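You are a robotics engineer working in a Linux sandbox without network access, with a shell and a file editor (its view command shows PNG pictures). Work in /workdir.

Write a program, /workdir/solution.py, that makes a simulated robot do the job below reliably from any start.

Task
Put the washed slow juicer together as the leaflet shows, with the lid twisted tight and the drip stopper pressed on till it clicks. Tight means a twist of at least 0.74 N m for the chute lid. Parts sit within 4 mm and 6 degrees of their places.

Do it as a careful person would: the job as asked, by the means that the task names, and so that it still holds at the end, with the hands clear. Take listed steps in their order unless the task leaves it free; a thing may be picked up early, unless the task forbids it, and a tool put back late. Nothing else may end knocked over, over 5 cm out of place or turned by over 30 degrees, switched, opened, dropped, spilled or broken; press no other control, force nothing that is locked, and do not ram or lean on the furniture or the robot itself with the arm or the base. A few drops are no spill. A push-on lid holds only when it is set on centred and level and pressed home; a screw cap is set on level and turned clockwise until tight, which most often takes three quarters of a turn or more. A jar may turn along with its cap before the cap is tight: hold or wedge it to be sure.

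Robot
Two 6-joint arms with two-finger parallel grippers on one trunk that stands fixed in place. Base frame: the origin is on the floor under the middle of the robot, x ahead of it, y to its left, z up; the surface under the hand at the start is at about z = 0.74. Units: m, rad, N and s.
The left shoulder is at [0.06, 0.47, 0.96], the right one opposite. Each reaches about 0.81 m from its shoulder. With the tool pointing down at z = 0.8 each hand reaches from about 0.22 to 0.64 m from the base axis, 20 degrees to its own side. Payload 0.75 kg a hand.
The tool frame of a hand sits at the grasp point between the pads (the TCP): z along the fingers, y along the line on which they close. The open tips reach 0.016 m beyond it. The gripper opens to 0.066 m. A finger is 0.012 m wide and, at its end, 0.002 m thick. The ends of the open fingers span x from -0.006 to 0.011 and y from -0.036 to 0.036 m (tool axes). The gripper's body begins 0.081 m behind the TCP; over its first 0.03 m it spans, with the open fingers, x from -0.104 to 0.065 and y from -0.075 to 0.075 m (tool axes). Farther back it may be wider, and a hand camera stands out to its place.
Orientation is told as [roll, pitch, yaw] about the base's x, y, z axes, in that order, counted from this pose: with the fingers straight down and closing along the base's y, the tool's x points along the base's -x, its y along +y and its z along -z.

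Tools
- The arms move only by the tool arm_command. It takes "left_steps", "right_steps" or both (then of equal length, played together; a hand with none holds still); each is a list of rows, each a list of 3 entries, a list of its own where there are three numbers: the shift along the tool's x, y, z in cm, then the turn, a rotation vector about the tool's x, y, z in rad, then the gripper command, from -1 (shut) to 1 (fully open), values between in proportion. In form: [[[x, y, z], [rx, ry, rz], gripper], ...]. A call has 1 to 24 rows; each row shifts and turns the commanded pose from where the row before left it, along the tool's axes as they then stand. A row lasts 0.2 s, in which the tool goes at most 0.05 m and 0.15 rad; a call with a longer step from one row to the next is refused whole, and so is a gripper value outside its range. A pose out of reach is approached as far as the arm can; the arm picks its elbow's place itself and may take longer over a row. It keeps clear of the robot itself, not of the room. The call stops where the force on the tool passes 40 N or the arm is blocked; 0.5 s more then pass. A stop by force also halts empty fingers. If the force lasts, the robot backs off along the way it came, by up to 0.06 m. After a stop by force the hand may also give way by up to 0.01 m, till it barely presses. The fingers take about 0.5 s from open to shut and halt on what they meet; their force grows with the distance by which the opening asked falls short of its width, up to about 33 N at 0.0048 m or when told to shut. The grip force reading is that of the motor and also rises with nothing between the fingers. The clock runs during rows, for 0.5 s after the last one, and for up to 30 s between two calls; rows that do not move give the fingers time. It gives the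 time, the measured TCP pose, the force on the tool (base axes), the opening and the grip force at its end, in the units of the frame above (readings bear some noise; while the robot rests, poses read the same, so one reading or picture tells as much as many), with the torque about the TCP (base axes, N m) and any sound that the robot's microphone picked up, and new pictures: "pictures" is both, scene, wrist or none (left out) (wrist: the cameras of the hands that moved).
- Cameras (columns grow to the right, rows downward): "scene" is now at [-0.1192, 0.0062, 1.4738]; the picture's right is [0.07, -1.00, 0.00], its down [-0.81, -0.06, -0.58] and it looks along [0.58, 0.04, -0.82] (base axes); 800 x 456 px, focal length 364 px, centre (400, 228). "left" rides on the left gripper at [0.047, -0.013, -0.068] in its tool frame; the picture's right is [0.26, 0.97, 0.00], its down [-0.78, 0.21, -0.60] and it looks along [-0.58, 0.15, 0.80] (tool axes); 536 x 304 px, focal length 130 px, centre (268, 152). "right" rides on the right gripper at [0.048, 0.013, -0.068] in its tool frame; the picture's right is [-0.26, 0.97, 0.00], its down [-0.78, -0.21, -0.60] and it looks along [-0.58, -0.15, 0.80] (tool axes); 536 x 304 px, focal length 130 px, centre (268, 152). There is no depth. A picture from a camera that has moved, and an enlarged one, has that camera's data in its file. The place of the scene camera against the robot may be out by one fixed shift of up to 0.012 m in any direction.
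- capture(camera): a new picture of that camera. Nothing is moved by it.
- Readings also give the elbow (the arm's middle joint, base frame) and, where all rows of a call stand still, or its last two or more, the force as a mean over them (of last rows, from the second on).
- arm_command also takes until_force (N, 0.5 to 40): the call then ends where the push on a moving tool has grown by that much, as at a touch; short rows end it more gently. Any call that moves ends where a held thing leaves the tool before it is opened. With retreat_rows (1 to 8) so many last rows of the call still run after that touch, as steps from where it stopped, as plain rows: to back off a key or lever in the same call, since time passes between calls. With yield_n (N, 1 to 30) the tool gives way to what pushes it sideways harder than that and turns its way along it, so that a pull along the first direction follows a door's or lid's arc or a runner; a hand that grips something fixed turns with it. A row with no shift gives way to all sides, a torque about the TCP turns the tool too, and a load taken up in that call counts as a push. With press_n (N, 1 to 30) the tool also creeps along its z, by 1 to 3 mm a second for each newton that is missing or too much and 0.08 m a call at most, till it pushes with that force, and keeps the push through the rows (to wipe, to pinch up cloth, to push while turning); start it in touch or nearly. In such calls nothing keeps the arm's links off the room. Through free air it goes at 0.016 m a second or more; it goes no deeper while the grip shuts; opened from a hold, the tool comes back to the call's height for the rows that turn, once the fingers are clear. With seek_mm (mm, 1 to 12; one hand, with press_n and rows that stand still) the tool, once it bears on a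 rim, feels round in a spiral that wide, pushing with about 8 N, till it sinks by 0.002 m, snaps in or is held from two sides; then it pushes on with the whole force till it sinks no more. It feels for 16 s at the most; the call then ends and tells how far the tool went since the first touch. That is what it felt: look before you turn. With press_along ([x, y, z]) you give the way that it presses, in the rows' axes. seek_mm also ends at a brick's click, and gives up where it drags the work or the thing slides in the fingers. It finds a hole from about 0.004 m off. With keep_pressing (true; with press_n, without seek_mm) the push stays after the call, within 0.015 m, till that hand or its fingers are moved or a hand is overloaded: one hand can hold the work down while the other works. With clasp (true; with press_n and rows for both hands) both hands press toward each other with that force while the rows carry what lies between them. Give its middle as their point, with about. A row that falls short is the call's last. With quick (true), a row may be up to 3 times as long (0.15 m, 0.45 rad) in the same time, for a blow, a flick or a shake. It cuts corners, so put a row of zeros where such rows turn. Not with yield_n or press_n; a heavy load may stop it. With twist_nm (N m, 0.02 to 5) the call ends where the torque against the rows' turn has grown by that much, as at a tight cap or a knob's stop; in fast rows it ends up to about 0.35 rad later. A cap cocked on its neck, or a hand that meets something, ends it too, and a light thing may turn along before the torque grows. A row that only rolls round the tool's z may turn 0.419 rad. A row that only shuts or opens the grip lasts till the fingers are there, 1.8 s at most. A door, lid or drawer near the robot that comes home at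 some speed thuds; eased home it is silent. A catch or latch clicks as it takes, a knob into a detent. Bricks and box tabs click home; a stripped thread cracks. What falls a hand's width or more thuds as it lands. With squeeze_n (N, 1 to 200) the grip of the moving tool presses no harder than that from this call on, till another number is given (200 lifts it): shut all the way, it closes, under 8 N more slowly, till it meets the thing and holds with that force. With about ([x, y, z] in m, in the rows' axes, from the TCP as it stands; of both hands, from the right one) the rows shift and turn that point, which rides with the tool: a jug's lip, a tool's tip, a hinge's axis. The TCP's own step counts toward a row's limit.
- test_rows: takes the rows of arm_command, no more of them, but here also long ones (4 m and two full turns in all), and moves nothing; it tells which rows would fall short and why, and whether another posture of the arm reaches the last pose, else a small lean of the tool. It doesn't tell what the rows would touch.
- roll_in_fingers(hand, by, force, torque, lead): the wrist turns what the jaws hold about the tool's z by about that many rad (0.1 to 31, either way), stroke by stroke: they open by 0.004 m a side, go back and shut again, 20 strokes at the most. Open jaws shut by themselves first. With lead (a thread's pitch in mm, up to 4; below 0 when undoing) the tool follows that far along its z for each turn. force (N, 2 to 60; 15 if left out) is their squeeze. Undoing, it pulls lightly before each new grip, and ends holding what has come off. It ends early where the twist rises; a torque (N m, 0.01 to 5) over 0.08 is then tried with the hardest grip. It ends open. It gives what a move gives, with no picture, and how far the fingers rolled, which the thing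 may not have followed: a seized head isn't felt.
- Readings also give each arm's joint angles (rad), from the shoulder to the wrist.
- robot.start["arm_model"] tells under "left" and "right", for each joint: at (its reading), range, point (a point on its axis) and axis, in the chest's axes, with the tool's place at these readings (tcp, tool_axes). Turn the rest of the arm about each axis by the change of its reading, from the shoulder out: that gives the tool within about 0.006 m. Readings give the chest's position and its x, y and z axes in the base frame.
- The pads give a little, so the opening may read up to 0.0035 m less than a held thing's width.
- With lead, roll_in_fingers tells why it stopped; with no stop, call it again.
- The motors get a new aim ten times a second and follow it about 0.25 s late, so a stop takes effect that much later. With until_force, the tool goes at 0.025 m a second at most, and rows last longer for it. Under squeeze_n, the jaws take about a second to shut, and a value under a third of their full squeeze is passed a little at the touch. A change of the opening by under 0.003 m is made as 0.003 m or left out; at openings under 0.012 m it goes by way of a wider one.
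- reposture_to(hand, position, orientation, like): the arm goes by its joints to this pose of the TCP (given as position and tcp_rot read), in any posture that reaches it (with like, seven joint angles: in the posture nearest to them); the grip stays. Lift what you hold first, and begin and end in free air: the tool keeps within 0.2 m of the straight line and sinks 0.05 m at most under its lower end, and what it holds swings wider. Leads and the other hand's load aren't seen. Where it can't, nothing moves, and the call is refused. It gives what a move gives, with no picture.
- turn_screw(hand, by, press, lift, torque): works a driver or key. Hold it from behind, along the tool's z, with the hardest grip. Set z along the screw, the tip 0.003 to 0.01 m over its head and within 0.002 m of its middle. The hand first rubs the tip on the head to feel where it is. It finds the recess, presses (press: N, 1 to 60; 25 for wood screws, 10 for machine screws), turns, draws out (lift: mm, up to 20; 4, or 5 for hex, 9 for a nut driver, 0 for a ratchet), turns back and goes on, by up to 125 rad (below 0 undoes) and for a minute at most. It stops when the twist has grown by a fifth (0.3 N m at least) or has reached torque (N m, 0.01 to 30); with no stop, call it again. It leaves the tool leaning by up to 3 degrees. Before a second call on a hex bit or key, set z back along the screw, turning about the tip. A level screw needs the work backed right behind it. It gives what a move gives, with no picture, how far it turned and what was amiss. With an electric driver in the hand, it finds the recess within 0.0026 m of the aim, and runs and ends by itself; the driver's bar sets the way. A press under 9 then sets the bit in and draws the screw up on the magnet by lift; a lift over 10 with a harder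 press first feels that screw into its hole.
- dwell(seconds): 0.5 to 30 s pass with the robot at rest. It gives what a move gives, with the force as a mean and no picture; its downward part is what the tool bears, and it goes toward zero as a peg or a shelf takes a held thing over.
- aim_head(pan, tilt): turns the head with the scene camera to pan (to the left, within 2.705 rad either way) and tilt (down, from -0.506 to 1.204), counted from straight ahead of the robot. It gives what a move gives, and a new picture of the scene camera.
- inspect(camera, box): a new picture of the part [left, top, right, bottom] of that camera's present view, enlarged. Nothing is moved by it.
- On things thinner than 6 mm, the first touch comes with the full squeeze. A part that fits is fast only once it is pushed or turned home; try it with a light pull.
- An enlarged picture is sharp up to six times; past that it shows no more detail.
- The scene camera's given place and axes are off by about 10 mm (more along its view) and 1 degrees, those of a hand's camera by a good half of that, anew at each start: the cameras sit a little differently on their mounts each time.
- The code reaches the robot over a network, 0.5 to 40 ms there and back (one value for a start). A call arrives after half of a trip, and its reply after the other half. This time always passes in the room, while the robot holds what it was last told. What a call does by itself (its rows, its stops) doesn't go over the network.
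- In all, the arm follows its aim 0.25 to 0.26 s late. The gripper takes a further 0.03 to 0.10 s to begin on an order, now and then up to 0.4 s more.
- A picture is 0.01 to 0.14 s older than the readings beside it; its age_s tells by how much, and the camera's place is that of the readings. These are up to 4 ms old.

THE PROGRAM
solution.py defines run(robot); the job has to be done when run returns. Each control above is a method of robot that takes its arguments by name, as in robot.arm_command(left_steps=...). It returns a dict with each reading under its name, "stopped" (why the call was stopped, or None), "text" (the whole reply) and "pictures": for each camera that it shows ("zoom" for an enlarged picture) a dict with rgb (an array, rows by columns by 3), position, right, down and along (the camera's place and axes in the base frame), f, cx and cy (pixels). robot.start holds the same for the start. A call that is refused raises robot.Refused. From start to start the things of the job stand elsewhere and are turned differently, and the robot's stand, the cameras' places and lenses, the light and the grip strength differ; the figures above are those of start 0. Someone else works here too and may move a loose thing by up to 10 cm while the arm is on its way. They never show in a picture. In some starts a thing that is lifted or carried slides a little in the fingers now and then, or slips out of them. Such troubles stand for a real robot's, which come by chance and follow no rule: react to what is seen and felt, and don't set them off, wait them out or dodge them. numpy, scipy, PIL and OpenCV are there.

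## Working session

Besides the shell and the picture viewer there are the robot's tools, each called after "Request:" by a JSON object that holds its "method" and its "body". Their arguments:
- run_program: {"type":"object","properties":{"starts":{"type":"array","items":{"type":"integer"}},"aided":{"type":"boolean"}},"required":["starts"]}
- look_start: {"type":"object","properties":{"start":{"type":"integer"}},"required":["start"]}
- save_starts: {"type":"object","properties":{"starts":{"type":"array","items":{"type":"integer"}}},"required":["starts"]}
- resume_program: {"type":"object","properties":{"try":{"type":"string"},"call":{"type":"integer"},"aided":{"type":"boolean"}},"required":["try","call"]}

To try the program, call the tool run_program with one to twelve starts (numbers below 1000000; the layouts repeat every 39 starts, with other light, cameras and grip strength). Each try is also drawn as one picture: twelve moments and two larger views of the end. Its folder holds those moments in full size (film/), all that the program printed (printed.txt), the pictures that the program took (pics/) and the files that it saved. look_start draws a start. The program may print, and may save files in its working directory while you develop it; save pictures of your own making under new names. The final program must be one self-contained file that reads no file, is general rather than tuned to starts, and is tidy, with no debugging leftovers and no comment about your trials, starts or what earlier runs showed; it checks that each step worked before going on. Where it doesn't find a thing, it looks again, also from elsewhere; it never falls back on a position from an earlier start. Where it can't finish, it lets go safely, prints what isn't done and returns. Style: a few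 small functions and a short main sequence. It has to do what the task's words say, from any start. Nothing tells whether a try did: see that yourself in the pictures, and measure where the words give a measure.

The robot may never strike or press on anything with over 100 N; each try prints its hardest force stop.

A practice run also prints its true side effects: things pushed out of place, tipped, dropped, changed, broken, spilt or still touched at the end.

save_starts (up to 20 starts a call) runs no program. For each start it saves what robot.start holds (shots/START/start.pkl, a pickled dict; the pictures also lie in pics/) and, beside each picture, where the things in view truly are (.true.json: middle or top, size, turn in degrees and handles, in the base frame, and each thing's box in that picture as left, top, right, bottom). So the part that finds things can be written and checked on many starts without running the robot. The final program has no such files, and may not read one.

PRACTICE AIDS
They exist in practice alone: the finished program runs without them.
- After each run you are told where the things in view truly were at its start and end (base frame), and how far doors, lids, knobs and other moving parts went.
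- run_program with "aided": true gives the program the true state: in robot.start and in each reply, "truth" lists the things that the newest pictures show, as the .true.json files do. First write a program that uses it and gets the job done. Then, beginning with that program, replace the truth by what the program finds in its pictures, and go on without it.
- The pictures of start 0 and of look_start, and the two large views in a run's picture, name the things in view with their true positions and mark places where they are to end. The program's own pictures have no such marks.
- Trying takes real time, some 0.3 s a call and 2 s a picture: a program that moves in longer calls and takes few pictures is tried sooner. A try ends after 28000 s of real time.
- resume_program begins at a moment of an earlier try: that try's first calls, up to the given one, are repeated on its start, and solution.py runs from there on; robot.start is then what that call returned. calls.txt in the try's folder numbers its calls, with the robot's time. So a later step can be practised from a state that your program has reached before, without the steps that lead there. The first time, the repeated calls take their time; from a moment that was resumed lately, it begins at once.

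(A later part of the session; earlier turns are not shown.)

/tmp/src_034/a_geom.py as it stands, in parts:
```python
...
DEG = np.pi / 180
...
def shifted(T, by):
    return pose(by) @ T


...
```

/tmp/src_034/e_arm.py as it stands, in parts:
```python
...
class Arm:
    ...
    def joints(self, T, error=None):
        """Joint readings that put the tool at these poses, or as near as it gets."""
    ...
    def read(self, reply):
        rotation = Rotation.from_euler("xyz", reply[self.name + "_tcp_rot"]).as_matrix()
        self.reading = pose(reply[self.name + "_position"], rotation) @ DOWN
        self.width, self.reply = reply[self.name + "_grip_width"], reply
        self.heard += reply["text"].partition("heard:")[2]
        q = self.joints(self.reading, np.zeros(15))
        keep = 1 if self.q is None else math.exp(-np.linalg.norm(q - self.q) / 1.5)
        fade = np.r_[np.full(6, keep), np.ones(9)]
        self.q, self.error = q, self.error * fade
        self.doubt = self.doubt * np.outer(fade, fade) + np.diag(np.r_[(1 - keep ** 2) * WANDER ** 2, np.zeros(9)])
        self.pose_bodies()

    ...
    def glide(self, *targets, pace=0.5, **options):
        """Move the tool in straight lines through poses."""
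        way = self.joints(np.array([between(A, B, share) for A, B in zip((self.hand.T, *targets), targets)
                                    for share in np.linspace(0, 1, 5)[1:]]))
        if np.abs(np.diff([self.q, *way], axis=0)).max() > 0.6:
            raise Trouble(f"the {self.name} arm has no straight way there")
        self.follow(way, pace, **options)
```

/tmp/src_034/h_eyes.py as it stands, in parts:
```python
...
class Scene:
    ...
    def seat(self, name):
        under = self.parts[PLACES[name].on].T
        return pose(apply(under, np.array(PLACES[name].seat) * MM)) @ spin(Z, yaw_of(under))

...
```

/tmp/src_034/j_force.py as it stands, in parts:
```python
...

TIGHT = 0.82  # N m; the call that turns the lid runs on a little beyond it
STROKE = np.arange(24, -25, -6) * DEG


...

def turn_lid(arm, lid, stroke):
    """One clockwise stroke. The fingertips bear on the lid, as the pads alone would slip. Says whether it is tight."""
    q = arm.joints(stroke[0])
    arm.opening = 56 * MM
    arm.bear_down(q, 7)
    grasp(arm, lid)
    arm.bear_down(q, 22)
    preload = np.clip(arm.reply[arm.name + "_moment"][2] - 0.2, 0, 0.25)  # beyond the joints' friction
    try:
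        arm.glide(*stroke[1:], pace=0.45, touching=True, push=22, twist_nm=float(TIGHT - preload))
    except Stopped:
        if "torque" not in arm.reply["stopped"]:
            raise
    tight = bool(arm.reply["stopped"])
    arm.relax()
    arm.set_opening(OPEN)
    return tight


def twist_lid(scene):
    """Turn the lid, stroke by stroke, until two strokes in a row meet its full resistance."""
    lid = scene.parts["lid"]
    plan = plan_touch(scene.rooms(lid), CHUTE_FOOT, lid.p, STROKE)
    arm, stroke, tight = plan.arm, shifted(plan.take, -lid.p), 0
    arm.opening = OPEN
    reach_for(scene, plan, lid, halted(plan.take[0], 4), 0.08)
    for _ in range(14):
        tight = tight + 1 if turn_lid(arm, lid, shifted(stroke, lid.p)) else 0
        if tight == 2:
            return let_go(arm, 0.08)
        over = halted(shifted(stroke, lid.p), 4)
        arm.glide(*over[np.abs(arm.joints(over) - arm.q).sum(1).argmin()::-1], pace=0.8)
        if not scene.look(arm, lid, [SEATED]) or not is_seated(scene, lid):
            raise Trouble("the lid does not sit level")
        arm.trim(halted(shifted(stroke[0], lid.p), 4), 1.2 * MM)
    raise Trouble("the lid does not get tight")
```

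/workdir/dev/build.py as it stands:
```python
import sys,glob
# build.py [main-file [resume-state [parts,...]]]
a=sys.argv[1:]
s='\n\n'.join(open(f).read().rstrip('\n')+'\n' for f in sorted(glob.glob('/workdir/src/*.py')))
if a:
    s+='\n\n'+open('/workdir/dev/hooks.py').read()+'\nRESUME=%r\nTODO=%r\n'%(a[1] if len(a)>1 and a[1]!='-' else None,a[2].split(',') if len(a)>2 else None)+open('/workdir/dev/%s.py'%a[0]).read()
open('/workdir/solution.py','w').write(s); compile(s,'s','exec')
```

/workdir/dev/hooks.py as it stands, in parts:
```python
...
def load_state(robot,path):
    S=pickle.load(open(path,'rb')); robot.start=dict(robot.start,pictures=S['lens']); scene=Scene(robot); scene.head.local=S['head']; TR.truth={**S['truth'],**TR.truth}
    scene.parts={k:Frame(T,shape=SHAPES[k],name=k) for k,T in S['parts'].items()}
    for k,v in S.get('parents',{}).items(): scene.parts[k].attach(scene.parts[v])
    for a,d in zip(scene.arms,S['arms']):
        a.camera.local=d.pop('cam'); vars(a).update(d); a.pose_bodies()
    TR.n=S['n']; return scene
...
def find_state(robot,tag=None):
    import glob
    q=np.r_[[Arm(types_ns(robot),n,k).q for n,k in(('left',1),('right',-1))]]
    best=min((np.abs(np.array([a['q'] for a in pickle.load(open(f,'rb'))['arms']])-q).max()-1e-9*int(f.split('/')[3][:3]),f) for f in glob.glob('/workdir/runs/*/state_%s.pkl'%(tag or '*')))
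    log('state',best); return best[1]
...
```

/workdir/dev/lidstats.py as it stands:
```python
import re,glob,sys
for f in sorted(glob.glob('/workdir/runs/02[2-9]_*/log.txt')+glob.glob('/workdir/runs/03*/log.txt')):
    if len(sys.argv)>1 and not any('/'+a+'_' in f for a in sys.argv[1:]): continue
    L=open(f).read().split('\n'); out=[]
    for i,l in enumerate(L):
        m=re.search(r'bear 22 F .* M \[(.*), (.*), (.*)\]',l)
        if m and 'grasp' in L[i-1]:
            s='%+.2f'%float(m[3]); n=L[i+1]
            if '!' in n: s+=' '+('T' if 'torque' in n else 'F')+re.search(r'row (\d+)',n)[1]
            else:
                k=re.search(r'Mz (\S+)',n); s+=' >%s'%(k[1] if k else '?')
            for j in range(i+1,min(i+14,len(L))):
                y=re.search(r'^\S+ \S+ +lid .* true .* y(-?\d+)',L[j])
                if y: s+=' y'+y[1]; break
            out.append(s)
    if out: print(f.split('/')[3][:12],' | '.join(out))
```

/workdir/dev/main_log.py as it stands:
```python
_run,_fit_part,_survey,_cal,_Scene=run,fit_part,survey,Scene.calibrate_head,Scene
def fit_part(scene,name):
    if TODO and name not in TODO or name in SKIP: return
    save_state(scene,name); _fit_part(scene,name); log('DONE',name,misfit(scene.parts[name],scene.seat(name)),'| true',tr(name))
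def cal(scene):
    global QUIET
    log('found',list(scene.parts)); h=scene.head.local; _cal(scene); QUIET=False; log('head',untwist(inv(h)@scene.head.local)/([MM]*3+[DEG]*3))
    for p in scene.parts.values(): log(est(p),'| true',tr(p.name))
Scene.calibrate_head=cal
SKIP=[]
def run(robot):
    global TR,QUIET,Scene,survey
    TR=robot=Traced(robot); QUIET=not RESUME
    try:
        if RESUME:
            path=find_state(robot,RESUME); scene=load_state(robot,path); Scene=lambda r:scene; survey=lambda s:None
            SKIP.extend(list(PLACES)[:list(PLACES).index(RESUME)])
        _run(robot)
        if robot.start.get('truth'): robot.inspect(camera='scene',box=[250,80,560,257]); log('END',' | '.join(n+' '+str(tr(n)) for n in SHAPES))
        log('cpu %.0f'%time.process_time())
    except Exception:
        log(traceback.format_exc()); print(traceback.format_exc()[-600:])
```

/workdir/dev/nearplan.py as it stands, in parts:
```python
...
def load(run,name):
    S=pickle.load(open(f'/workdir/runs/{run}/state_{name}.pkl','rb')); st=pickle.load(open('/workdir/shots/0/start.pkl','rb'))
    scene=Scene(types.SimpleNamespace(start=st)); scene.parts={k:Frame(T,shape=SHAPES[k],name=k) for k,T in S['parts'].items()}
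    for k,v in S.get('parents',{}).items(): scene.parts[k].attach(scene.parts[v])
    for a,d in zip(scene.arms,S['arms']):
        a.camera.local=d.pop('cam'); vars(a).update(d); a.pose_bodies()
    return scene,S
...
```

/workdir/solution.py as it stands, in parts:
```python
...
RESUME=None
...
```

Request:
{"method": "run_program", "body": {"starts": [118,119,121,122,124,126,130,131,133,135], "aided": true}}

```text
start 118: the program ran to its end; ended at 725 s after 692 calls; force stops 0; side effects: none; picture: runs/034_start118/film.png
truly, at the start (base frame, m): juicer motor base middle [0.482, -0.029, 0.831], turned -91.0 degrees; juice beaker middle [0.273, -0.187, 0.782], turned -79.0 degrees; pulp pot middle [0.242, -0.422, 0.782], turned -19.0 degrees; froth sieve middle [0.38, -0.241, 0.753], turned -28.0 degrees; juicer drum middle [0.495, 0.232, 0.78], turned -87.0 degrees; shaft seal middle [0.292, 0.245, 0.745], turned -19.0 degrees; wiper cage middle [0.495, 0.437, 0.773], turned 143.0 degrees; strainer basket middle [0.312, 0.344, 0.774], turned 179.0 degrees; juicer auger middle [0.547, -0.489, 0.778], turned -145.0 degrees; fruit hopper middle [0.384, -0.526, 0.763], turned -167.0 degrees; fruit pusher middle [0.269, -0.339, 0.786], turned 10.0 degrees; drip stopper middle [0.275, 0.143, 0.749], turned -127.0 degrees; chute lid middle [0.662, -0.238, 0.777], turned -78.0 degrees
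truly, at the end (base frame, m): juicer motor base middle [0.482, -0.029, 0.831], turned -91.0 degrees; juice beaker middle [0.421, 0.043, 0.794], turned -46.0 degrees; pulp pot middle [0.419, -0.097, 0.794], turned 26.0 degrees; froth sieve middle [0.422, 0.043, 0.836], turned 12.0 degrees; juicer drum middle [0.497, -0.03, 0.9], turned -92.0 degrees; shaft seal middle [0.507, -0.028, 0.871], turned 172.0 degrees; wiper cage middle [0.508, -0.028, 0.899], turned 167.0 degrees; strainer basket middle [0.509, -0.029, 0.9], turned 73.0 degrees; juicer auger middle [0.507, -0.029, 0.914], turned -70.0 degrees; fruit hopper middle [0.508, -0.028, 1.014], turned -21.0 degrees; fruit pusher middle [0.508, -0.027, 1.002], turned 123.0 degrees; drip stopper middle [0.435, 0.033, 0.895], turned -63.0 degrees; chute lid middle [0.507, -0.028, 0.965], turned -153.0 degrees
The juicer is put together.

start 119: the program ran to its end; ended at 696 s after 654 calls; force stops 0; side effects: none; picture: runs/034_start119/film.png
truly, at the start (base frame, m): juicer motor base middle [0.47, 0.018, 0.831], turned -97.0 degrees; juice beaker middle [0.383, -0.162, 0.782], turned -110.0 degrees; pulp pot middle [0.388, -0.298, 0.782], turned -92.0 degrees; froth sieve middle [0.295, -0.279, 0.753], turned -80.0 degrees; juicer drum middle [0.598, 0.247, 0.78], turned -95.0 degrees; shaft seal middle [0.307, -0.067, 0.745], turned -125.0 degrees; wiper cage middle [0.517, 0.422, 0.773], turned 111.0 degrees; strainer basket middle [0.345, 0.397, 0.774], turned 112.0 degrees; juicer auger middle [0.663, -0.264, 0.778], turned -80.0 degrees; fruit hopper middle [0.521, -0.442, 0.763], turned 8.0 degrees; fruit pusher middle [0.282, -0.371, 0.786], turned 114.0 degrees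; drip stopper middle [0.345, 0.172, 0.749], turned -106.0 degrees; chute lid middle [0.527, -0.237, 0.777], turned -92.0 degrees
truly, at the end (base frame, m): juicer motor base middle [0.47, 0.018, 0.831], turned -97.0 degrees; juice beaker middle [0.417, 0.095, 0.794], turned -48.0 degrees; pulp pot middle [0.401, -0.044, 0.794], turned -66.0 degrees; froth sieve middle [0.417, 0.094, 0.836], turned 27.0 degrees; juicer drum middle [0.485, 0.016, 0.9], turned -97.0 degrees; shaft seal middle [0.495, 0.016, 0.871], turned -149.0 degrees; wiper cage middle [0.494, 0.015, 0.899], turned 26.0 degrees; strainer basket middle [0.495, 0.014, 0.9], turned 147.0 degrees; fruit hopper middle [0.496, 0.017, 1.014], turned -12.0 degrees; fruit pusher middle [0.495, 0.016, 1.002], turned 40.0 degrees; drip stopper middle [0.428, 0.084, 0.895], turned -142.0 degrees; chute lid middle [0.495, 0.016, 0.965], turned 162.0 degrees
The juicer is put together.

start 121: the program ran to its end; ended at 661 s after 621 calls; force stops 0; side effects: none; picture: runs/034_start121/film.png
truly, at the start (base frame, m): juicer motor base middle [0.554, 0.061, 0.831], turned -88.0 degrees; juice beaker middle [0.429, -0.133, 0.782], turned -97.0 degrees; pulp pot middle [0.346, -0.368, 0.782], turned 139.0 degrees; froth sieve middle [0.378, 0.156, 0.753], turned 85.0 degrees; juicer drum middle [0.616, 0.315, 0.78], turned -88.0 degrees; shaft seal middle [0.375, 0.235, 0.745], turned 119.0 degrees; wiper cage middle [0.55, 0.51, 0.773], turned -87.0 degrees; strainer basket middle [0.393, 0.343, 0.774], turned 80.0 degrees; juicer auger middle [0.736, -0.261, 0.778], turned -142.0 degrees; fruit hopper middle [0.522, -0.357, 0.763], turned -68.0 degrees; fruit pusher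 middle [0.409, -0.219, 0.786], turned -36.0 degrees; drip stopper middle [0.419, 0.439, 0.749], turned -126.0 degrees; chute lid middle [0.582, -0.161, 0.777], turned -98.0 degrees
truly, at the end (base frame, m): juicer motor base middle [0.554, 0.061, 0.831], turned -88.0 degrees; juice beaker middle [0.49, 0.129, 0.794], turned -53.0 degrees; pulp pot middle [0.492, -0.011, 0.794], turned -142.0 degrees; froth sieve middle [0.491, 0.128, 0.836], turned 93.0 degrees; juicer drum middle [0.569, 0.061, 0.9], turned -89.0 degrees; shaft seal middle [0.579, 0.063, 0.871], turned 9.0 degrees; strainer basket middle [0.579, 0.063, 0.9], turned 134.0 degrees; fruit hopper middle [0.579, 0.064, 1.014], turned -116.0 degrees; fruit pusher middle [0.58, 0.064, 1.002], turned 63.0 degrees; drip stopper middle [0.503, 0.121, 0.895], turned -94.0 degrees; chute lid middle [0.578, 0.063, 0.965], turned 142.0 degrees
The juicer is put together.

start 122: the program ran to its end; ended at 696 s after 619 calls; force stops 0; side effects: none; picture: runs/034_start122/film.png
truly, at the start (base frame, m): juicer motor base middle [0.421, 0.039, 0.831], turned -89.0 degrees; juice beaker middle [0.246, -0.193, 0.782], turned 105.0 degrees; pulp pot middle [0.482, -0.256, 0.782], turned -161.0 degrees; froth sieve middle [0.237, 0.066, 0.753], turned -119.0 degrees; juicer drum middle [0.477, 0.287, 0.78], turned -74.0 degrees; shaft seal middle [0.256, 0.439, 0.745], turned -101.0 degrees; wiper cage middle [0.55, 0.527, 0.773], turned 73.0 degrees; strainer basket middle [0.314, 0.564, 0.774], turned -51.0 degrees; juicer auger middle [0.502, -0.367, 0.778], turned 90.0 degrees; fruit hopper middle [0.299, -0.425, 0.763], turned 127.0 degrees; fruit pusher middle [0.253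, -0.289, 0.786], turned 77.0 degrees; drip stopper middle [0.32, 0.301, 0.749], turned -127.0 degrees; chute lid middle [0.635, -0.082, 0.777], turned 31.0 degrees
truly, at the end (base frame, m): juicer motor base middle [0.421, 0.039, 0.831], turned -89.0 degrees; juice beaker middle [0.358, 0.107, 0.794], turned -163.0 degrees; pulp pot middle [0.359, -0.032, 0.794], turned -141.0 degrees; froth sieve middle [0.358, 0.106, 0.836], turned -15.0 degrees; juicer drum middle [0.436, 0.039, 0.9], turned -91.0 degrees; shaft seal middle [0.446, 0.04, 0.871], turned 41.0 degrees; wiper cage middle [0.447, 0.04, 0.899], turned 68.0 degrees; strainer basket middle [0.447, 0.039, 0.9], turned -164.0 degrees; juicer auger middle [0.446, 0.04, 0.914], turned 85.0 degrees; fruit hopper middle [0.447, 0.042, 1.014], turned 49.0 degrees; fruit pusher middle [0.447, 0.041, 1.002], turned 1.0 degrees; drip stopper middle [0.372, 0.101, 0.895], turned -71.0 degrees; chute lid middle [0.446, 0.04, 0.965], turned -41.0 degrees
The juicer is put together.

start 124: the program ran to its end; ended at 686 s after 592 calls; force stops 0; side effects: none; picture: runs/034_start124/film.png
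truly, at the start (base frame, m): juicer motor base middle [0.459, 0.018, 0.831], turned -105.0 degrees; juice beaker middle [0.533, -0.2, 0.782], turned -75.0 degrees; pulp pot middle [0.234, -0.345, 0.782], turned -59.0 degrees; froth sieve middle [0.27, 0.048, 0.753], turned 37.0 degrees; juicer drum middle [0.49, 0.269, 0.78], turned -95.0 degrees; shaft seal middle [0.333, 0.215, 0.745], turned 74.0 degrees; wiper cage middle [0.482, 0.465, 0.773], turned 86.0 degrees; strainer basket middle [0.319, 0.397, 0.774], turned -89.0 degrees; juicer auger middle [0.618, -0.349, 0.778], turned 128.0 degrees; fruit hopper middle [0.358, -0.477, 0.763], turned -172.0 degrees; fruit pusher middle [0.254, -0.219, 0.786], turned -82.0 degrees; drip stopper middle [0.384, 0.518, 0.749], turned 28.0 degrees; chute lid middle [0.373, -0.305, 0.777], turned -87.0 degrees
truly, at the end (base frame, m): juicer motor base middle [0.459, 0.018, 0.831], turned -105.0 degrees; juice beaker middle [0.416, 0.101, 0.794], turned -156.0 degrees; pulp pot middle [0.381, -0.034, 0.794], turned 76.0 degrees; froth sieve middle [0.416, 0.099, 0.836], turned 64.0 degrees; juicer drum middle [0.473, 0.013, 0.9], turned -106.0 degrees; shaft seal middle [0.483, 0.012, 0.871], turned -152.0 degrees; strainer basket middle [0.483, 0.012, 0.9], turned -53.0 degrees; fruit hopper middle [0.484, 0.012, 1.014], turned 144.0 degrees; fruit pusher middle [0.485, 0.012, 1.002], turned -175.0 degrees; drip stopper middle [0.428, 0.09, 0.895], turned 54.0 degrees; chute lid middle [0.483, 0.012, 0.965], turned 125.0 degrees
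The juicer is put together.

start 126: the program ran to its end; ended at 791 s after 727 calls; force stops 0; side effects: none; picture: runs/034_start126/film.png
truly, at the start (base frame, m): juicer motor base middle [0.507, 0.006, 0.831], turned -95.0 degrees; juice beaker middle [0.411, -0.159, 0.782], turned -92.0 degrees; pulp pot middle [0.353, -0.33, 0.782], turned -73.0 degrees; froth sieve middle [0.309, -0.132, 0.753], turned -130.0 degrees; juicer drum middle [0.455, 0.236, 0.78], turned -82.0 degrees; shaft seal middle [0.308, 0.125, 0.745], turned -105.0 degrees; wiper cage middle [0.578, 0.507, 0.773], turned 56.0 degrees; strainer basket middle [0.378, 0.483, 0.774], turned -7.0 degrees; juicer auger middle [0.635, -0.416, 0.778], turned -80.0 degrees; fruit hopper middle [0.503, -0.504, 0.763], turned -51.0 degrees; fruit pusher middle [0.376, -0.232, 0.786], turned -1.0 degrees; drip stopper middle [0.275, 0.323, 0.749], turned 0.0 degrees; chute lid middle [0.576, -0.252, 0.777], turned 157.0 degrees
truly, at the end (base frame, m): juicer motor base middle [0.507, 0.006, 0.831], turned -95.0 degrees; juice beaker middle [0.449, 0.081, 0.794], turned -57.0 degrees; pulp pot middle [0.439, -0.058, 0.794], turned -36.0 degrees; froth sieve middle [0.449, 0.081, 0.836], turned -105.0 degrees; juicer drum middle [0.521, 0.003, 0.9], turned -95.0 degrees; shaft seal middle [0.531, 0.004, 0.871], turned 134.0 degrees; wiper cage middle [0.531, 0.004, 0.899], turned -49.0 degrees; strainer basket middle [0.533, 0.004, 0.9], turned -137.0 degrees; fruit hopper middle [0.532, 0.003, 1.014], turned -95.0 degrees; fruit pusher middle [0.532, 0.003, 1.002], turned -83.0 degrees; drip stopper middle [0.462, 0.069, 0.895], turned 86.0 degrees; chute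 lid middle [0.531, 0.004, 0.966], turned 49.0 degrees
The juicer is put together.

start 130: the program ran to its end; ended at 662 s after 599 calls; force stops 0; side effects: none; picture: runs/034_start130/film.png
truly, at the start (base frame, m): juicer motor base middle [0.418, -0.002, 0.831], turned -94.0 degrees; juice beaker middle [0.341, -0.248, 0.782], turned 0.0 degrees; pulp pot middle [0.252, -0.421, 0.782], turned -171.0 degrees; froth sieve middle [0.253, -0.199, 0.753], turned -82.0 degrees; juicer drum middle [0.508, 0.248, 0.78], turned -73.0 degrees; shaft seal middle [0.228, 0.321, 0.745], turned -65.0 degrees; wiper cage middle [0.533, 0.434, 0.773], turned -107.0 degrees; strainer basket middle [0.377, 0.495, 0.774], turned 121.0 degrees; juicer auger middle [0.592, -0.431, 0.778], turned 107.0 degrees; fruit hopper middle [0.433, -0.421, 0.763], turned -43.0 degrees; fruit pusher middle [0.238, -0.294, 0.786], turned -24.0 degrees; drip stopper middle [0.358, 0.313, 0.749], turned -160.0 degrees; chute lid middle [0.482, -0.237, 0.777], turned 108.0 degrees
truly, at the end (base frame, m): juicer motor base middle [0.418, -0.002, 0.831], turned -94.0 degrees; juice beaker middle [0.361, 0.073, 0.794], turned 15.0 degrees; pulp pot middle [0.351, -0.067, 0.794], turned -2.0 degrees; froth sieve middle [0.362, 0.073, 0.836], turned 135.0 degrees; juicer drum middle [0.432, -0.004, 0.9], turned -96.0 degrees; shaft seal middle [0.442, -0.004, 0.871], turned 80.0 degrees; wiper cage middle [0.443, -0.003, 0.899], turned -119.0 degrees; strainer basket middle [0.443, -0.004, 0.9], turned -12.0 degrees; fruit hopper middle [0.442, -0.003, 1.014], turned 60.0 degrees; fruit pusher middle [0.443, -0.004, 1.002], turned -94.0 degrees; drip stopper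 middle [0.374, 0.063, 0.895], turned 107.0 degrees; chute lid middle [0.442, -0.003, 0.965], turned 79.0 degrees
The juicer is put together.

start 131: the program ran to its end; ended at 703 s after 648 calls; force stops 0; side effects: none; picture: runs/034_start131/film.png
truly, at the start (base frame, m): juicer motor base middle [0.471, -0.014, 0.831], turned -98.0 degrees; juice beaker middle [0.414, -0.23, 0.782], turned -104.0 degrees; pulp pot middle [0.403, -0.343, 0.782], turned -155.0 degrees; froth sieve middle [0.304, -0.225, 0.753], turned -113.0 degrees; juicer drum middle [0.55, 0.231, 0.78], turned -88.0 degrees; shaft seal middle [0.276, -0.11, 0.745], turned 179.0 degrees; wiper cage middle [0.474, 0.419, 0.773], turned 101.0 degrees; strainer basket middle [0.312, 0.42, 0.774], turned -74.0 degrees; juicer auger middle [0.64, -0.4, 0.778], turned 121.0 degrees; fruit hopper middle [0.421, -0.516, 0.763], turned 49.0 degrees; fruit pusher middle [0.233, -0.319, 0.786], turned -152.0 degrees; drip stopper middle [0.249, -0.027, 0.749], turned 145.0 degrees; chute lid middle [0.565, -0.233, 0.777], turned -85.0 degrees
truly, at the end (base frame, m): juicer motor base middle [0.471, -0.014, 0.831], turned -98.0 degrees; juice beaker middle [0.42, 0.064, 0.794], turned -178.0 degrees; pulp pot middle [0.399, -0.073, 0.794], turned -132.0 degrees; froth sieve middle [0.421, 0.064, 0.836], turned 149.0 degrees; juicer drum middle [0.485, -0.017, 0.9], turned -97.0 degrees; shaft seal middle [0.495, -0.017, 0.871], turned -73.0 degrees; wiper cage middle [0.496, -0.017, 0.899], turned 4.0 degrees; strainer basket middle [0.495, -0.016, 0.9], turned 167.0 degrees; fruit hopper middle [0.495, -0.016, 1.014], turned 32.0 degrees; fruit pusher middle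 [0.495, -0.014, 1.002], turned 122.0 degrees; drip stopper middle [0.429, 0.051, 0.895], turned -127.0 degrees; chute lid middle [0.495, -0.017, 0.965], turned -177.0 degrees
The juicer is put together.

start 133: the program ran to its end; ended at 765 s after 722 calls; force stops 0; side effects: none; picture: runs/034_start133/film.png
truly, at the start (base frame, m): juicer motor base middle [0.571, 0.019, 0.831], turned -85.0 degrees; juice beaker middle [0.433, -0.261, 0.782], turned -104.0 degrees; pulp pot middle [0.343, -0.37, 0.782], turned 83.0 degrees; froth sieve middle [0.385, -0.175, 0.753], turned -102.0 degrees; juicer drum middle [0.597, 0.271, 0.78], turned -73.0 degrees; shaft seal middle [0.398, -0.048, 0.745], turned 179.0 degrees; wiper cage middle [0.555, 0.481, 0.773], turned -105.0 degrees; strainer basket middle [0.404, 0.421, 0.774], turned 164.0 degrees; juicer auger middle [0.608, -0.454, 0.778], turned -50.0 degrees; fruit hopper middle [0.479, -0.405, 0.763], turned -91.0 degrees; fruit pusher middle [0.338, -0.288, 0.786], turned 116.0 degrees; drip stopper middle [0.397, 0.091, 0.749], turned 59.0 degrees; chute lid middle [0.614, -0.252, 0.777], turned -112.0 degrees
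truly, at the end (base frame, m): juicer motor base middle [0.571, 0.019, 0.831], turned -85.0 degrees; juice beaker middle [0.503, 0.085, 0.794], turned -17.0 degrees; pulp pot middle [0.515, -0.056, 0.794], turned 69.0 degrees; froth sieve middle [0.504, 0.086, 0.836], turned -18.0 degrees; juicer drum middle [0.586, 0.02, 0.9], turned -86.0 degrees; shaft seal middle [0.596, 0.022, 0.871], turned 178.0 degrees; wiper cage middle [0.596, 0.022, 0.899], turned 137.0 degrees; strainer basket middle [0.595, 0.022, 0.9], turned -129.0 degrees; fruit hopper middle [0.597, 0.022, 1.014], turned 35.0 degrees; fruit pusher middle [0.597, 0.023, 1.002], turned -116.0 degrees; drip stopper middle [0.518, 0.076, 0.895], turned 71.0 degrees; chute lid middle [0.596, 0.022, 0.965], turned -156.0 degrees
The juicer is put together.

start 135: the program ran to its end; ended at 688 s after 632 calls; force stops 0; side effects: none; picture: runs/034_start135/film.png
truly, at the start (base frame, m): juicer motor base middle [0.514, 0.072, 0.831], turned -90.0 degrees; juice beaker middle [0.495, -0.113, 0.782], turned -99.0 degrees; pulp pot middle [0.405, -0.221, 0.782], turned -26.0 degrees; froth sieve middle [0.305, -0.273, 0.753], turned 130.0 degrees; juicer drum middle [0.557, 0.296, 0.78], turned -88.0 degrees; shaft seal middle [0.343, 0.151, 0.745], turned -97.0 degrees; wiper cage middle [0.578, 0.53, 0.773], turned 33.0 degrees; strainer basket middle [0.337, 0.267, 0.774], turned -166.0 degrees; juicer auger middle [0.574, -0.33, 0.778], turned -36.0 degrees; fruit hopper middle [0.428, -0.378, 0.763], turned 5.0 degrees; fruit pusher middle [0.363, 0.058, 0.786], turned 83.0 degrees; drip stopper middle [0.4, 0.369, 0.749], turned 95.0 degrees; chute lid middle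 [0.665, -0.155, 0.777], turned -66.0 degrees
truly, at the end (base frame, m): juicer motor base middle [0.514, 0.072, 0.831], turned -90.0 degrees; juice beaker middle [0.452, 0.143, 0.794], turned -173.0 degrees; pulp pot middle [0.452, 0.003, 0.794], turned 11.0 degrees; froth sieve middle [0.453, 0.144, 0.836], turned -105.0 degrees; juicer drum middle [0.528, 0.072, 0.9], turned -91.0 degrees; shaft seal middle [0.538, 0.073, 0.871], turned -118.0 degrees; wiper cage middle [0.537, 0.073, 0.899], turned 13.0 degrees; strainer basket middle [0.538, 0.073, 0.9], turned -118.0 degrees; juicer auger middle [0.539, 0.073, 0.914], turned 51.0 degrees; fruit hopper middle [0.539, 0.073, 1.014], turned 150.0 degrees; fruit pusher middle [0.539, 0.074, 1.002], turned 53.0 degrees; drip stopper middle [0.465, 0.134, 0.895], turned 122.0 degrees; chute lid middle [0.538, 0.073, 0.966], turned -104.0 degrees
The juicer is put together.
```

```bash
cd /workdir && python3 dev/stats.py 034 | cut -c1-330; python3 dev/lidstats.py 034; for r in runs/034_*; do echo -n "$(basename $r): "; grep "DONE lid" $r/log.txt | cut -d'|' -f2 | tr '\n' ' ';  grep -E "^\S+ \S+ +lid .*true" $r/log.txt | sed 's/.*true//' | grep "z190" | tail -1; done
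```

```text
034_start126 seal [ 1.2 23.5 23.1]  true 531 3 z141..167 t23 y138   seal left lean 28 flip 1 pinch 0 cost 17.0 drop 40 4.9s
{'pot': 10, 'beaker': 10, 'sieve': 10, 'drum': 10, 'stopper': 10, 'seal': 10, 'cage': 10, 'basket': 10, 'auger': 10, 'lid': 10, 'hopper': 10, 'pusher': 10}
auger 0 w [16.7 16.8 16.9 17.  17.1] slide [0.2 0.3 0.4 0.4]
basket 1 w [2.5 2.6 2.8 3.  3. ] slide [0.  0.1 0.1 0.1]
beaker 0 w [55.3 55.4 55.9 56.8 56.8] slide [0.3 0.9 0.9 0.9]
cage 1 w [2.4 2.4 3.  3.2 3.2] slide [0.1 0.2 0.4 0.5]
drum 1 w [2.4 2.5 3.  3.9 3.9] slide [0.2 0.4 1.  1.2]
hopper 1 w [1.7 1.7 2.6 3.9 4.2] slide [0.3 0.6 0.7 0.8]
lid 0 w [48.5 48.6 49.8 50.2 50.2] slide [0.2 1.1 1.1 1.1]
pot 0 w [55.  55.  56.6 56.9 57. ] slide [0.2 0.5 0.8 0.9]
pusher 0 w [26.5 26.6 27.  27.3 27.4] slide [0.5 1.3 2.  2.3]
seal 0 w [24.6 24.9 26.2 27.1 27.1] slide [0.  0.6 0.7 0.8]
sieve 0 w [55.  55.2 56.1 56.8 56.8] slide [0.  0.2 0.2 0.2]
stopper 0 w [19.9 19.9 20.6 21.1 21.1] slide [0.2 0.5 0.7 0.9]
034_start118 +0.03 >0.25 y-108 | -0.07 >0.96 y-153 | +0.07 T3 y-153 | +0.04 T5
034_start119 -0.15 >0.27 y-154 | +0.02 T17 y161 | +0.23 T8
034_start121 +0.09 >0.32 y-174 | +0.17 T18 y142 | +0.11 T7
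034_start122 +0.07 >0.23 y4 | +0.14 >1.21 y-41 | -0.10 T4 y-40 | -0.04 T3
034_start124 -0.03 >0.24 y170 | -0.03 >0.97 y125 | -0.01 T5 y125 | +0.17 T9
034_start126 -0.19 >0.27 y100 | +0.04 >0.81 y53 | -0.09 T4 y51 | -0.03 T5
034_start130 -0.11 >0.16 y125 | +0.08 >1.44 y79 | +0.21 T5 y79 | +0.12 T5
034_start131 +0.13 >0.24 y-135 | -0.22 T17 y-177 | +0.12 T7
034_start133 +0.17 >0.3 y-112 | -0.25 T21 y-156 | +0.05 T5
034_start135 +0.10 >0.24 y-62 | -0.16 >0.98 y-104 | -0.11 T3 y-103 | -0.16 T3
034_start118:  true 507 -28 z188..263 t0 y-153  507 -29 z190..265 t0 y-62
034_start119:  true 495 16 z188..263 t0 y162  494 15 z190..265 t0 y-108
034_start121:  true 578 63 z188..263 t0 y142  579 62 z190..265 t0 y-127
034_start122:  true 446 40 z188..263 t0 y-41  446 39 z190..265 t0 y51
034_start124:  true 483 12 z188..263 t0 y125  483 12 z190..265 t0 y-144
034_start126:  true 531 4 z188..263 t0 y49  532 3 z190..265 t0 y147
034_start130:  true 442 -3 z188..263 t0 y79  442 -5 z190..265 t0 y171
034_start131:  true 495 -17 z188..263 t0 y-177  495 -18 z190..265 t0 y-87
034_start133:  true 596 22 z188..263 t0 y-156  596 21 z190..265 t0 y-65
034_start135:  true 538 73 z188..263 t0 y-104  538 73 z190..265 t0 y-17
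```

```bash
cd /workdir && export OMP_NUM_THREADS=1 OPENBLAS_NUM_THREADS=1 && python3 - <<'E'
def sub(f,a,b):
    s=open(f).read(); assert s.count(a)==1,(f,a,s.count(a)); open(f,'w').write(s.replace(a,b))
sub('src/j_force.py','''TIGHT = 0.82  # N m; the call that turns the lid runs on a little beyond it
STROKE = np.arange(24, -25, -6) * DEG
''','''TIGHT = 0.82  # N m, with a margin for the joints' friction
SWEEP = np.arange(24, -25, -6) * DEG
STROKES = [(9, 0.45, TIGHT), (4, 0.2, TIGHT + 0.1)]  # poses of the sweep, pace and limit: to turn, and to make sure
''')
sub('src/j_force.py','''def turn_lid(arm, lid, stroke):
    """One clockwise stroke. The fingertips bear on the lid, as the pads alone would slip. Says whether it is tight."""
    q = arm.joints(stroke[0])''','''def turn_lid(arm, lid, sweep, length, pace, limit):
    """One clockwise stroke. The fingertips bear on the lid, as the pads alone would slip. Says whether it is tight."""
    q = arm.joints(sweep[0])''')
sub('src/j_force.py','''    preload = np.clip(arm.reply[arm.name + "_moment"][2] - 0.2, 0, 0.25)  # beyond the joints' friction
    try:
        arm.glide(*stroke[1:], pace=0.45, touching=True, push=22, twist_nm=float(TIGHT - preload))''','''    preload = arm.torque / 2  # the rest of the reading is friction
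    try:
        arm.glide(*sweep[1:length], pace=pace, touching=True, push=22, twist_nm=limit - preload)''')
sub('src/j_force.py','''    tight = bool(arm.reply["stopped"])
''','''    tight = bool(arm.reply["stopped"]) or arm.torque > TIGHT
''')
s=open('src/j_force.py').read(); i=s.index('def twist_lid')
s=s[:i]+s[i:].replace('STROKE)','SWEEP)').replace('arm, stroke, tight','arm, sweep, tight').replace('shifted(stroke','shifted(sweep').replace('shifted(sweep, lid.p)) else 0','shifted(sweep, lid.p), *STROKES[tight]) else 0')
open('src/j_force.py','w').write(s)
sub('src/e_arm.py','''        self.width, self.reply = reply[self.name + "_grip_width"], reply
''','''        self.width, self.torque, self.reply = reply[self.name + "_grip_width"], reply[self.name + "_moment"][2], reply
''')
E
sed -n '/^def turn_lid/,$p' src/j_force.py; awk 'length>120' src/*.py; grep -n "STATE lid" -A110 runs/034_start126/log.txt | grep -E "turn_lid|glide|bear|trim|STATE" | cut -c1-120 | tail -32;  grep -n "STATE lid" -A110 runs/034_start135/log.txt | grep -E "turn_lid|glide|bear|trim|STATE" | cut -c1-120 | tail -26
```

```text
def turn_lid(arm, lid, sweep, length, pace, limit):
    """One clockwise stroke. The fingertips bear on the lid, as the pads alone would slip. Says whether it is tight."""
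    q = arm.joints(sweep[0])
    arm.opening = 56 * MM
    arm.bear_down(q, 7)
    grasp(arm, lid)
    arm.bear_down(q, 22)
    preload = arm.torque / 2  # the rest of the reading is friction
    try:
        arm.glide(*sweep[1:length], pace=pace, touching=True, push=22, twist_nm=limit - preload)
    except Stopped:
        if "torque" not in arm.reply["stopped"]:
            raise
    tight = bool(arm.reply["stopped"]) or arm.torque > TIGHT
    arm.relax()
    arm.set_opening(OPEN)
    return tight


def twist_lid(scene):
    """Turn the lid, stroke by stroke, until two strokes in a row meet its full resistance."""
    lid = scene.parts["lid"]
    plan = plan_touch(scene.rooms(lid), CHUTE_FOOT, lid.p, SWEEP)
    arm, sweep, tight = plan.arm, shifted(plan.take, -lid.p), 0
    arm.opening = OPEN
    reach_for(scene, plan, lid, halted(plan.take[0], 4), 0.08)
    for _ in range(14):
        tight = tight + 1 if turn_lid(arm, lid, shifted(sweep, lid.p), *STROKES[tight]) else 0
        if tight == 2:
            return let_go(arm, 0.08)
        over = halted(shifted(sweep, lid.p), 4)
        arm.glide(*over[np.abs(arm.joints(over) - arm.q).sum(1).argmin()::-1], pace=0.8)
        if not scene.look(arm, lid, [SEATED]) or not is_seated(scene, lid):
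            raise Trouble("the lid does not sit level")
        arm.trim(halted(shifted(sweep[0], lid.p), 4), 1.2 * MM)
    raise Trouble("the lid does not get tight")
690-562 597s   trim r x1 miss [-0.   0.9  1. ] 0.2deg F [ 0.9  0.2 -0.9] Mz -0.05 w66.0
692-564 600s   glide r x1 miss [ 1.5 -0.9  4.9] 0.9deg F [ 0.2 -0.2 -6.7] Mz 0.01 w49.9
702-571 610s   glide r x1 miss [0.  0.7 1.5] 0.3deg F [14.4 14.5  2. ] Mz -0.05 w49.9
707-574 612s   glide r x1 miss [ 0.   0.  -1.3] 0.2deg F [12.7 13.3  1.4] Mz -0.07 w49.9
708-575 613s   glide r x1 miss [ 0.4 -0.4 -4. ] 0.2deg F [-3.  -2.4  0. ] Mz -0.07 w49.9
709-578 615s   trim r x3 miss [ 0.5 -0.5 -1.9] 0.1deg F [-0.2  0.3 -2.2] Mz -0.01 w49.7
713-583 620s   glide r x1 miss [ 1.6 -1.8 -3.6] 0.5deg F [11.  11.   2.2] Mz -0.08 w58.8
732-595 636s   glide r x1 miss [-1.9 -0.4  2.6] 0.4deg F [-12.4 -11.8  -1.3] Mz 0.16 w65.8
733-597 637s   trim r x2 miss [ 0.1 -0.2 -2.1] 0.9deg F [-12.5 -11.6  -1.8] Mz 0.07 w65.8
734-598 639s   bear 7 F [-5.2 -3.7  7.6] M [0.19, 0.11, -0.16] dz 1.0
736-600 643s   bear 22 F [-12.8  -7.7  21.8] M [0.67, 0.26, -0.19] dz 0.8
737-601 648s   glide r x1 miss [ 0.2 -0.5 -0.1] 0.7deg F [ -9.7 -13.1  24.4] Mz 0.27 w48.6
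738-603 650s - turn_lid False 0.1s
739-604 652s   glide r x1 miss [-0.5  0.6  2.3] 0.2deg F [-12.9  -9.2  -1.7] Mz -0.12 w65.8
743-607 655s   bear 7 F [ 5.6  3.1 10.8] M [0.04, 0.24, 0.16] dz 1.3
745-609 659s   bear 22 F [ 5.2  5.2 26.5] M [0.35, 0.63, 0.04] dz 1.3
746-610 663s   glide r x1 miss [-0.8 -1.2  0.1] 0.8deg F [-10.3 -14.8  23.2] Mz 0.81 w50.2
747-612 665s - turn_lid False 0.1s
748-613 668s   glide r x1 miss [-1.5 -0.2  0.6] 0.3deg F [-11.7  -8.1  -1.8] Mz -0.12 w66.0
752-619 672s   trim r x4 miss [-0.3  0.  -1.9] 0.7deg F [5.1 4.6 3.2] Mz 0.07 w66.0
753-620 674s   bear 7 F [-5.5 -5.6  8.1] M [0.15, 0.13, 0.08] dz 0.7
755-622 676s   bear 22 F [-9.2 -7.5 21.9] M [0.65, 0.44, -0.09] dz 0.6
757-623 678s   glide r x1 miss [-0.2  1.2 -0.7] 42.6deg F [-6.9 -5.8 -1.9] Mz -0.14 w48.6
758-625 680s - turn_lid True 0.1s
759-626 682s   glide r x1 miss [-1.3  1.1  0.7] 0.1deg F [-12.9 -10.1  -1.9] Mz -0.09 w65.8
763-631 685s   trim r x3 miss [ 0.2 -0.  -0.3] 0.6deg F [0.5 1.6 1.8] Mz -0.05 w65.8
764-632 687s   bear 7 F [ 1.5 -0.2  9.6] M [0.14, 0.22, 0.08] dz 0.9
766-634 690s   bear 22 F [-6.5 -4.9 24.3] M [0.46, 0.49, -0.03] dz 0.7
768-635 692s   glide r x1 miss [ 0.1  1.9 -1.2] 40.4deg F [-4.7 -3.5 -1. ] Mz -0.13 w48.9
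769-637 695s - turn_lid True 0.1s
770-639 697s   glide r x1 miss [ 0.6 -0.5  5.1] 0.5deg F [10.5 10.2  1.5] Mz -0.12 w65.8
778-643 702s STATE hopper {'arm_command': '318:546s', 'aim_head': '1:2s', 'inspectscene': '204:341s', 'inspectleft': '64
617-489 520s   trim r x4 miss [ 0.9 -0.1 -1.4] 0.5deg F [-11.2 -12.   -4.2] Mz -0.01 w48.4
618-490 522s   glide r x1 miss [ 0.3 -1.4 -3.1] 0.3deg F [-1.3 -0.5  2.4] Mz 0.05 w48.4
619-494 524s   trim r x4 miss [ 0.1 -1.2 -2.9] 0.2deg F [3.9 3.6 1. ] Mz -0.02 w48.4
623-499 529s   glide r x1 miss [ 1.6 -3.   0.7] 0.5deg F [10.5 13.3  1.4] Mz -0.03 w58.4
642-511 545s   glide l x1 miss [-0.4 -0.3  2.2] 0.5deg F [-12.2  11.4  -3.2] Mz 0.07 w66.0
643-512 546s   bear 7 F [ 7.6 -7.1 12.7] M [0.25, 0.05, 0.05] dz 1.3
645-514 550s   bear 22 F [ 4.  -3.7 25.8] M [0.67, -0.18, 0.1] dz 1.1
646-515 554s   glide l x1 miss [-1.3  1.4  0.8] 0.4deg F [-11.6   6.   21.4] Mz 0.24 w50.0
647-517 556s - turn_lid False 0.1s
648-518 558s   glide l x1 miss [-0.5  0.4  1.4] 0.2deg F [-10.7  11.3  -3.7] Mz -0.13 w66.0
652-521 561s   bear 7 F [-0.3  1.1  5.5] M [0.0, -0.22, -0.17] dz 0.7
654-523 564s   bear 22 F [-2.1  2.4 22.7] M [0.28, -0.33, -0.16] dz 0.5
655-524 571s   glide l x1 miss [0.1 0.  0.6] 1.3deg F [-14.    4.6  22.7] Mz 0.98 w48.8
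656-526 573s - turn_lid False 0.1s
657-527 576s   glide l x1 miss [ 0.4  1.  -0.2] 0.4deg F [-12.2  11.3  -3.2] Mz -0.13 w65.6
661-530 579s   bear 7 F [ 7.3 -6.6 12.1] M [0.43, 0.01, 0.14] dz 0.7
663-532 582s   bear 22 F [-6.7  7.5 20.7] M [0.23, -0.41, -0.11] dz 0.5
665-533 583s   glide l x1 miss [ 0.6 -0.8 -1.1] 46.8deg F [-6.9  7.2 -4.1] Mz -0.19 w50.2
666-535 584s - turn_lid True 0.1s
667-536 585s   glide l x1 miss [0.2 0.7 1.9] 0.2deg F [-10.9  11.2  -3.8] Mz -0.1 w66.0
671-540 588s   trim l x2 miss [-0.1  0.1  0.1] 0.3deg F [ 5.  -4.1  2.2] Mz -0.02 w66.0
672-541 589s   bear 7 F [-6.9  6.2  7.6] M [0.07, -0.03, -0.03] dz 0.6
674-543 592s   bear 22 F [-6.8  7.7 23.3] M [0.21, -0.37, -0.16] dz 0.3
676-544 593s   glide l x1 miss [ 0.8 -0.9 -1. ] 46.7deg F [-6.3  5.9 -2.5] Mz -0.16 w50.2
677-546 595s - turn_lid True 0.1s
678-548 598s   glide l x1 miss [-0.3  0.2  4.5] 0.4deg F [ 2.6 -2.1 -3.8] Mz -0.02 w66.0
```

```bash
cd /workdir && export OMP_NUM_THREADS=1 OPENBLAS_NUM_THREADS=1 && python3 - <<'E'
s=open('dev/main_log.py').read()
s=s.replace("path=find_state(robot,RESUME); scene=load_state(robot,path); Scene=lambda r:scene; survey=lambda s:None",
"""path='/workdir/runs/034_start%d/state_lid.pkl'%(126 if robot.start['time']>620 else 135); scene=load_state(robot,path); Scene=lambda r:scene
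            for a in scene.arms: a.read(robot.start); a.lead=np.zeros(6)
            scene.parts['lid'].local=scene.seat('lid')
            survey=lambda s:None""")
open('dev/main_onlid.py','w').write(s)
E
python3 dev/build.py main_onlid lid lid
```

```text
(no output)
```

Request:
{"method": "resume_program", "body": {"try": "034_start126", "call": 613, "aided": true}}

```text
start 126: the program ran to its end; ended at 813 s after 75 calls; force stops 9, the hardest at 58 N; side effects: none; picture: runs/035_start126/film.png
truly, at the start (base frame, m): juicer motor base middle [0.507, 0.006, 0.831], turned -95.0 degrees; juice beaker middle [0.411, -0.159, 0.782], turned -92.0 degrees; pulp pot middle [0.353, -0.33, 0.782], turned -73.0 degrees; froth sieve middle [0.309, -0.132, 0.753], turned -130.0 degrees; juicer drum middle [0.455, 0.236, 0.78], turned -82.0 degrees; shaft seal middle [0.308, 0.125, 0.745], turned -105.0 degrees; wiper cage middle [0.578, 0.507, 0.773], turned 56.0 degrees; strainer basket middle [0.378, 0.483, 0.774], turned -7.0 degrees; juicer auger middle [0.635, -0.416, 0.778], turned -80.0 degrees; fruit hopper middle [0.503, -0.504, 0.763], turned -51.0 degrees; fruit pusher middle [0.376, -0.232, 0.786], turned -1.0 degrees; drip stopper middle [0.275, 0.323, 0.749], turned 0.0 degrees; chute lid middle [0.576, -0.252, 0.777], turned 157.0 degrees
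truly, at the end (base frame, m): juicer motor base middle [0.507, 0.006, 0.831], turned -95.0 degrees; juice beaker middle [0.449, 0.081, 0.794], turned -57.0 degrees; pulp pot middle [0.439, -0.058, 0.795], turned -36.0 degrees; froth sieve middle [0.449, 0.081, 0.836], turned -105.0 degrees; juicer drum middle [0.24, -0.503, 0.78], turned 166.0 degrees; shaft seal middle [0.235, -0.512, 0.751], turned 37.0 degrees; wiper cage middle [0.239, -0.513, 0.779], turned -148.0 degrees; strainer basket middle [0.238, -0.511, 0.78], turned 122.0 degrees; juicer auger middle [0.234, -0.51, 0.794], turned -140.0 degrees; fruit hopper middle [0.503, -0.504, 0.763], turned -51.0 degrees; fruit pusher middle [0.376, -0.232, 0.786], turned -1.0 degrees; drip stopper middle [0.314, -0.455, 0.775], turned -13.0 degrees; chute lid middle [0.239, -0.513, 0.846], turned -47.0 degrees
Stopped: the right arm was stopped: stopped in row 7 (right hand): the force on the tool passed its limit at 40 N (the readings are from after the stop); the commanded pose is now the measured one; the lid is not where it was; the right arm was stopped: stopped in row 10 (right hand): the force on the tool passed its limit at 47 N (the readings are from after the stop); the commanded pose is now the measured one; the right arm was stopped: stopped in row 10 (right hand): the force on the tool passed its limit at 54 N (the readings are from after the stop); the commanded pose is now the measured one; the right arm was stopped: stopped in row 10 (right hand): the force on the tool passed its limit at 58 N (the readings are from after the stop); the commanded pose is now the measured one; the right arm was stopped: stopped in row 10 (right hand): the force on the tool passed its limit at 52 N (the readings are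 from after the stop); the commanded pose is now the measured one; the right arm was stopped: stopped in row 10 (right hand): the force on the tool passed its limit at 55 N (the readings are from after the stop); the commanded pose is now the measured one; the right arm was stopped: stopped in row 10 (right hand): the force on the tool passed its limit at 53 N (the readings are from after the stop); the commanded pose is now the measured one. Not done: lid, hopper, pusher.
```

Request:
{"method": "resume_program", "body": {"try": "034_start135", "call": 527, "aided": true}}

```text
start 135: the program ran to its end; ended at 756 s after 67 calls; force stops 0; side effects: jc drum is still touched; picture: runs/036_start135/film.png
truly, at the start (base frame, m): juicer motor base middle [0.514, 0.072, 0.831], turned -90.0 degrees; juice beaker middle [0.495, -0.113, 0.782], turned -99.0 degrees; pulp pot middle [0.405, -0.221, 0.782], turned -26.0 degrees; froth sieve middle [0.305, -0.273, 0.753], turned 130.0 degrees; juicer drum middle [0.557, 0.296, 0.78], turned -88.0 degrees; shaft seal middle [0.343, 0.151, 0.745], turned -97.0 degrees; wiper cage middle [0.578, 0.53, 0.773], turned 33.0 degrees; strainer basket middle [0.337, 0.267, 0.774], turned -166.0 degrees; juicer auger middle [0.574, -0.33, 0.778], turned -36.0 degrees; fruit hopper middle [0.428, -0.378, 0.763], turned 5.0 degrees; fruit pusher middle [0.363, 0.058, 0.786], turned 83.0 degrees; drip stopper middle [0.4, 0.369, 0.749], turned 95.0 degrees; chute lid middle [0.665, -0.155, 0.777], turned -66.0 degrees
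truly, at the end (base frame, m): juicer motor base middle [0.514, 0.072, 0.831], turned -90.0 degrees; juice beaker middle [0.452, 0.143, 0.794], turned -173.0 degrees; pulp pot middle [0.452, 0.003, 0.795], turned 11.0 degrees; froth sieve middle [0.453, 0.144, 0.836], turned -105.0 degrees; juicer drum middle [0.255, 0.473, 0.796], turned -6.0 degrees; shaft seal middle [0.246, 0.498, 0.785], turned -82.0 degrees; wiper cage middle [0.262, 0.48, 0.797], turned 51.0 degrees; strainer basket middle [0.263, 0.48, 0.795], turned -89.0 degrees; juicer auger middle [0.276, 0.467, 0.792], turned 100.0 degrees; fruit hopper middle [0.428, -0.378, 0.763], turned 5.0 degrees; fruit pusher middle [0.363, 0.058, 0.786], turned 83.0 degrees; drip stopper middle [0.196, 0.43, 0.847], turned -145.0 degrees; chute lid middle [0.308, 0.435, 0.81], turned -70.0 degrees
Stopped: the lid is not where it was; no grasp takes the lid to its place. Not done: lid, hopper, pusher.
```

```bash
cd /workdir && head -20 runs/035_start126/log.txt | cut -c1-200; grep -m6 -E "grip_width" runs/035_start126/raw.txt; python3 -c "
import pickle
for r in (126,135): print([a['opening'] for a in pickle.load(open('runs/034_start%d/state_lid.pkl'%r,'rb'))['arms']])"
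```

```text
552 668s STATE lid {} cpu 1 mem 84544
553 670s    ! arm_command stopped in row 7 (right hand): the force on the tool passed its limit at 40 N (the readings are from after the stop); the commanded pose is now the measured one
553 670s TROUBLE in clear_hands Stopped the right arm was stopped: stopped in row 7 (right hand): the force on the tool passed its limit at 40 N (the readings are from after the stop); the commanded p
554 674s   travel r miss 11
554 674s - clear_hands  0.1s
557 674s   fit base:0.80 drum:0.20 | base [-0.  -0.1  0.  -0.   0.   0. ] drum [-0.2 -0.2 -0.   0.   0.1 -0. ] 0.2s
557 674s       base 509.8 11.7 z0.0 t0.0 y-95 | true 507 6 z0..182 t0 y-95
557 674s       drum 523.7 8.3 z121.2 t0.1 y-94 | true 259 -546 z224..327 t6 y177
557 674s - take_stock lid misfit [0.4 0.  0. ] | true 263 -562 z294..386 t6 y-35 | base base 509.8 11.7 z0.0 t0.0 y-95 true 507 6 z0..182 t0 y-95 1.7s
557 674s - plan_touch right lean 40 cost 1.5 0.1s
558 681s    ! arm_command heard: thud
558 681s   travel r miss 6
560 681s   fit stop:0.10 cage:0.05 bask:0.00 beak:0.92 lid:0.09 siev:0.87 base:0.87 drum:0.25 f:0.80 f:0.75 | hand [-2.   1.  -0.8 -0.1 -0.1 -0.1] lid [-0.1  0.8  2.  -1.7  0.2 -0. ] 0.7s
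560 681s      per view [['lid 265 0.14'], ['lid 465 0.06']]
560 681s       lid 537.2 8.9 z190.2 t1.7 y-94 | true 240 -514 z68..143 t0 y-47
560 681s   fit stop:0.10 cage:0.05 bask:0.00 beak:0.92 lid:0.09 siev:0.87 base:0.87 drum:0.24 f:0.84 f:0.90 | hand [-2.1  1.3 -0.8  0.   0.1  0.1] lid [-0.1  0.5  2.  -1.9  0.3 -0. ] 0.7s
560 681s      per view [['lid 266 0.13'], ['lid 465 0.07']]
560 681s       lid 537.1 8.8 z190.3 t1.9 y-94 | true 240 -514 z68..143 t0 y-47
560 681s   fit stop:0.10 cage:0.05 bask:0.00 beak:0.88 lid:0.11 siev:0.88 base:0.87 drum:0.16 f:0.83 f:0.85 | hand [-2.   1.1 -0.6 -0.   0.1  0.1] lid [-8.4 -0.2  6.9 -6.6 -3.3  0. ] 0.8s
560 681s      per view [['lid 263 0.18'], ['lid 469 0.07']]
left_grip_width: 0.0117
right_grip_width: 0.0489
left_grip_width: 0.0117
right_grip_width: 0.0486
left_grip_width: 0.0117
right_grip_width: 0.0658
[0.0114, 0.0258]
[0.0114, 0.0258]
```

```bash
cd /workdir && sed -i 's/a.read(robot.start); a.lead=np.zeros(6)/a.read(robot.start); a.lead=np.zeros(6); a.opening=a.width/' dev/main_onlid.py && python3 dev/build.py main_onlid lid lid
```

```text
(no output)
```

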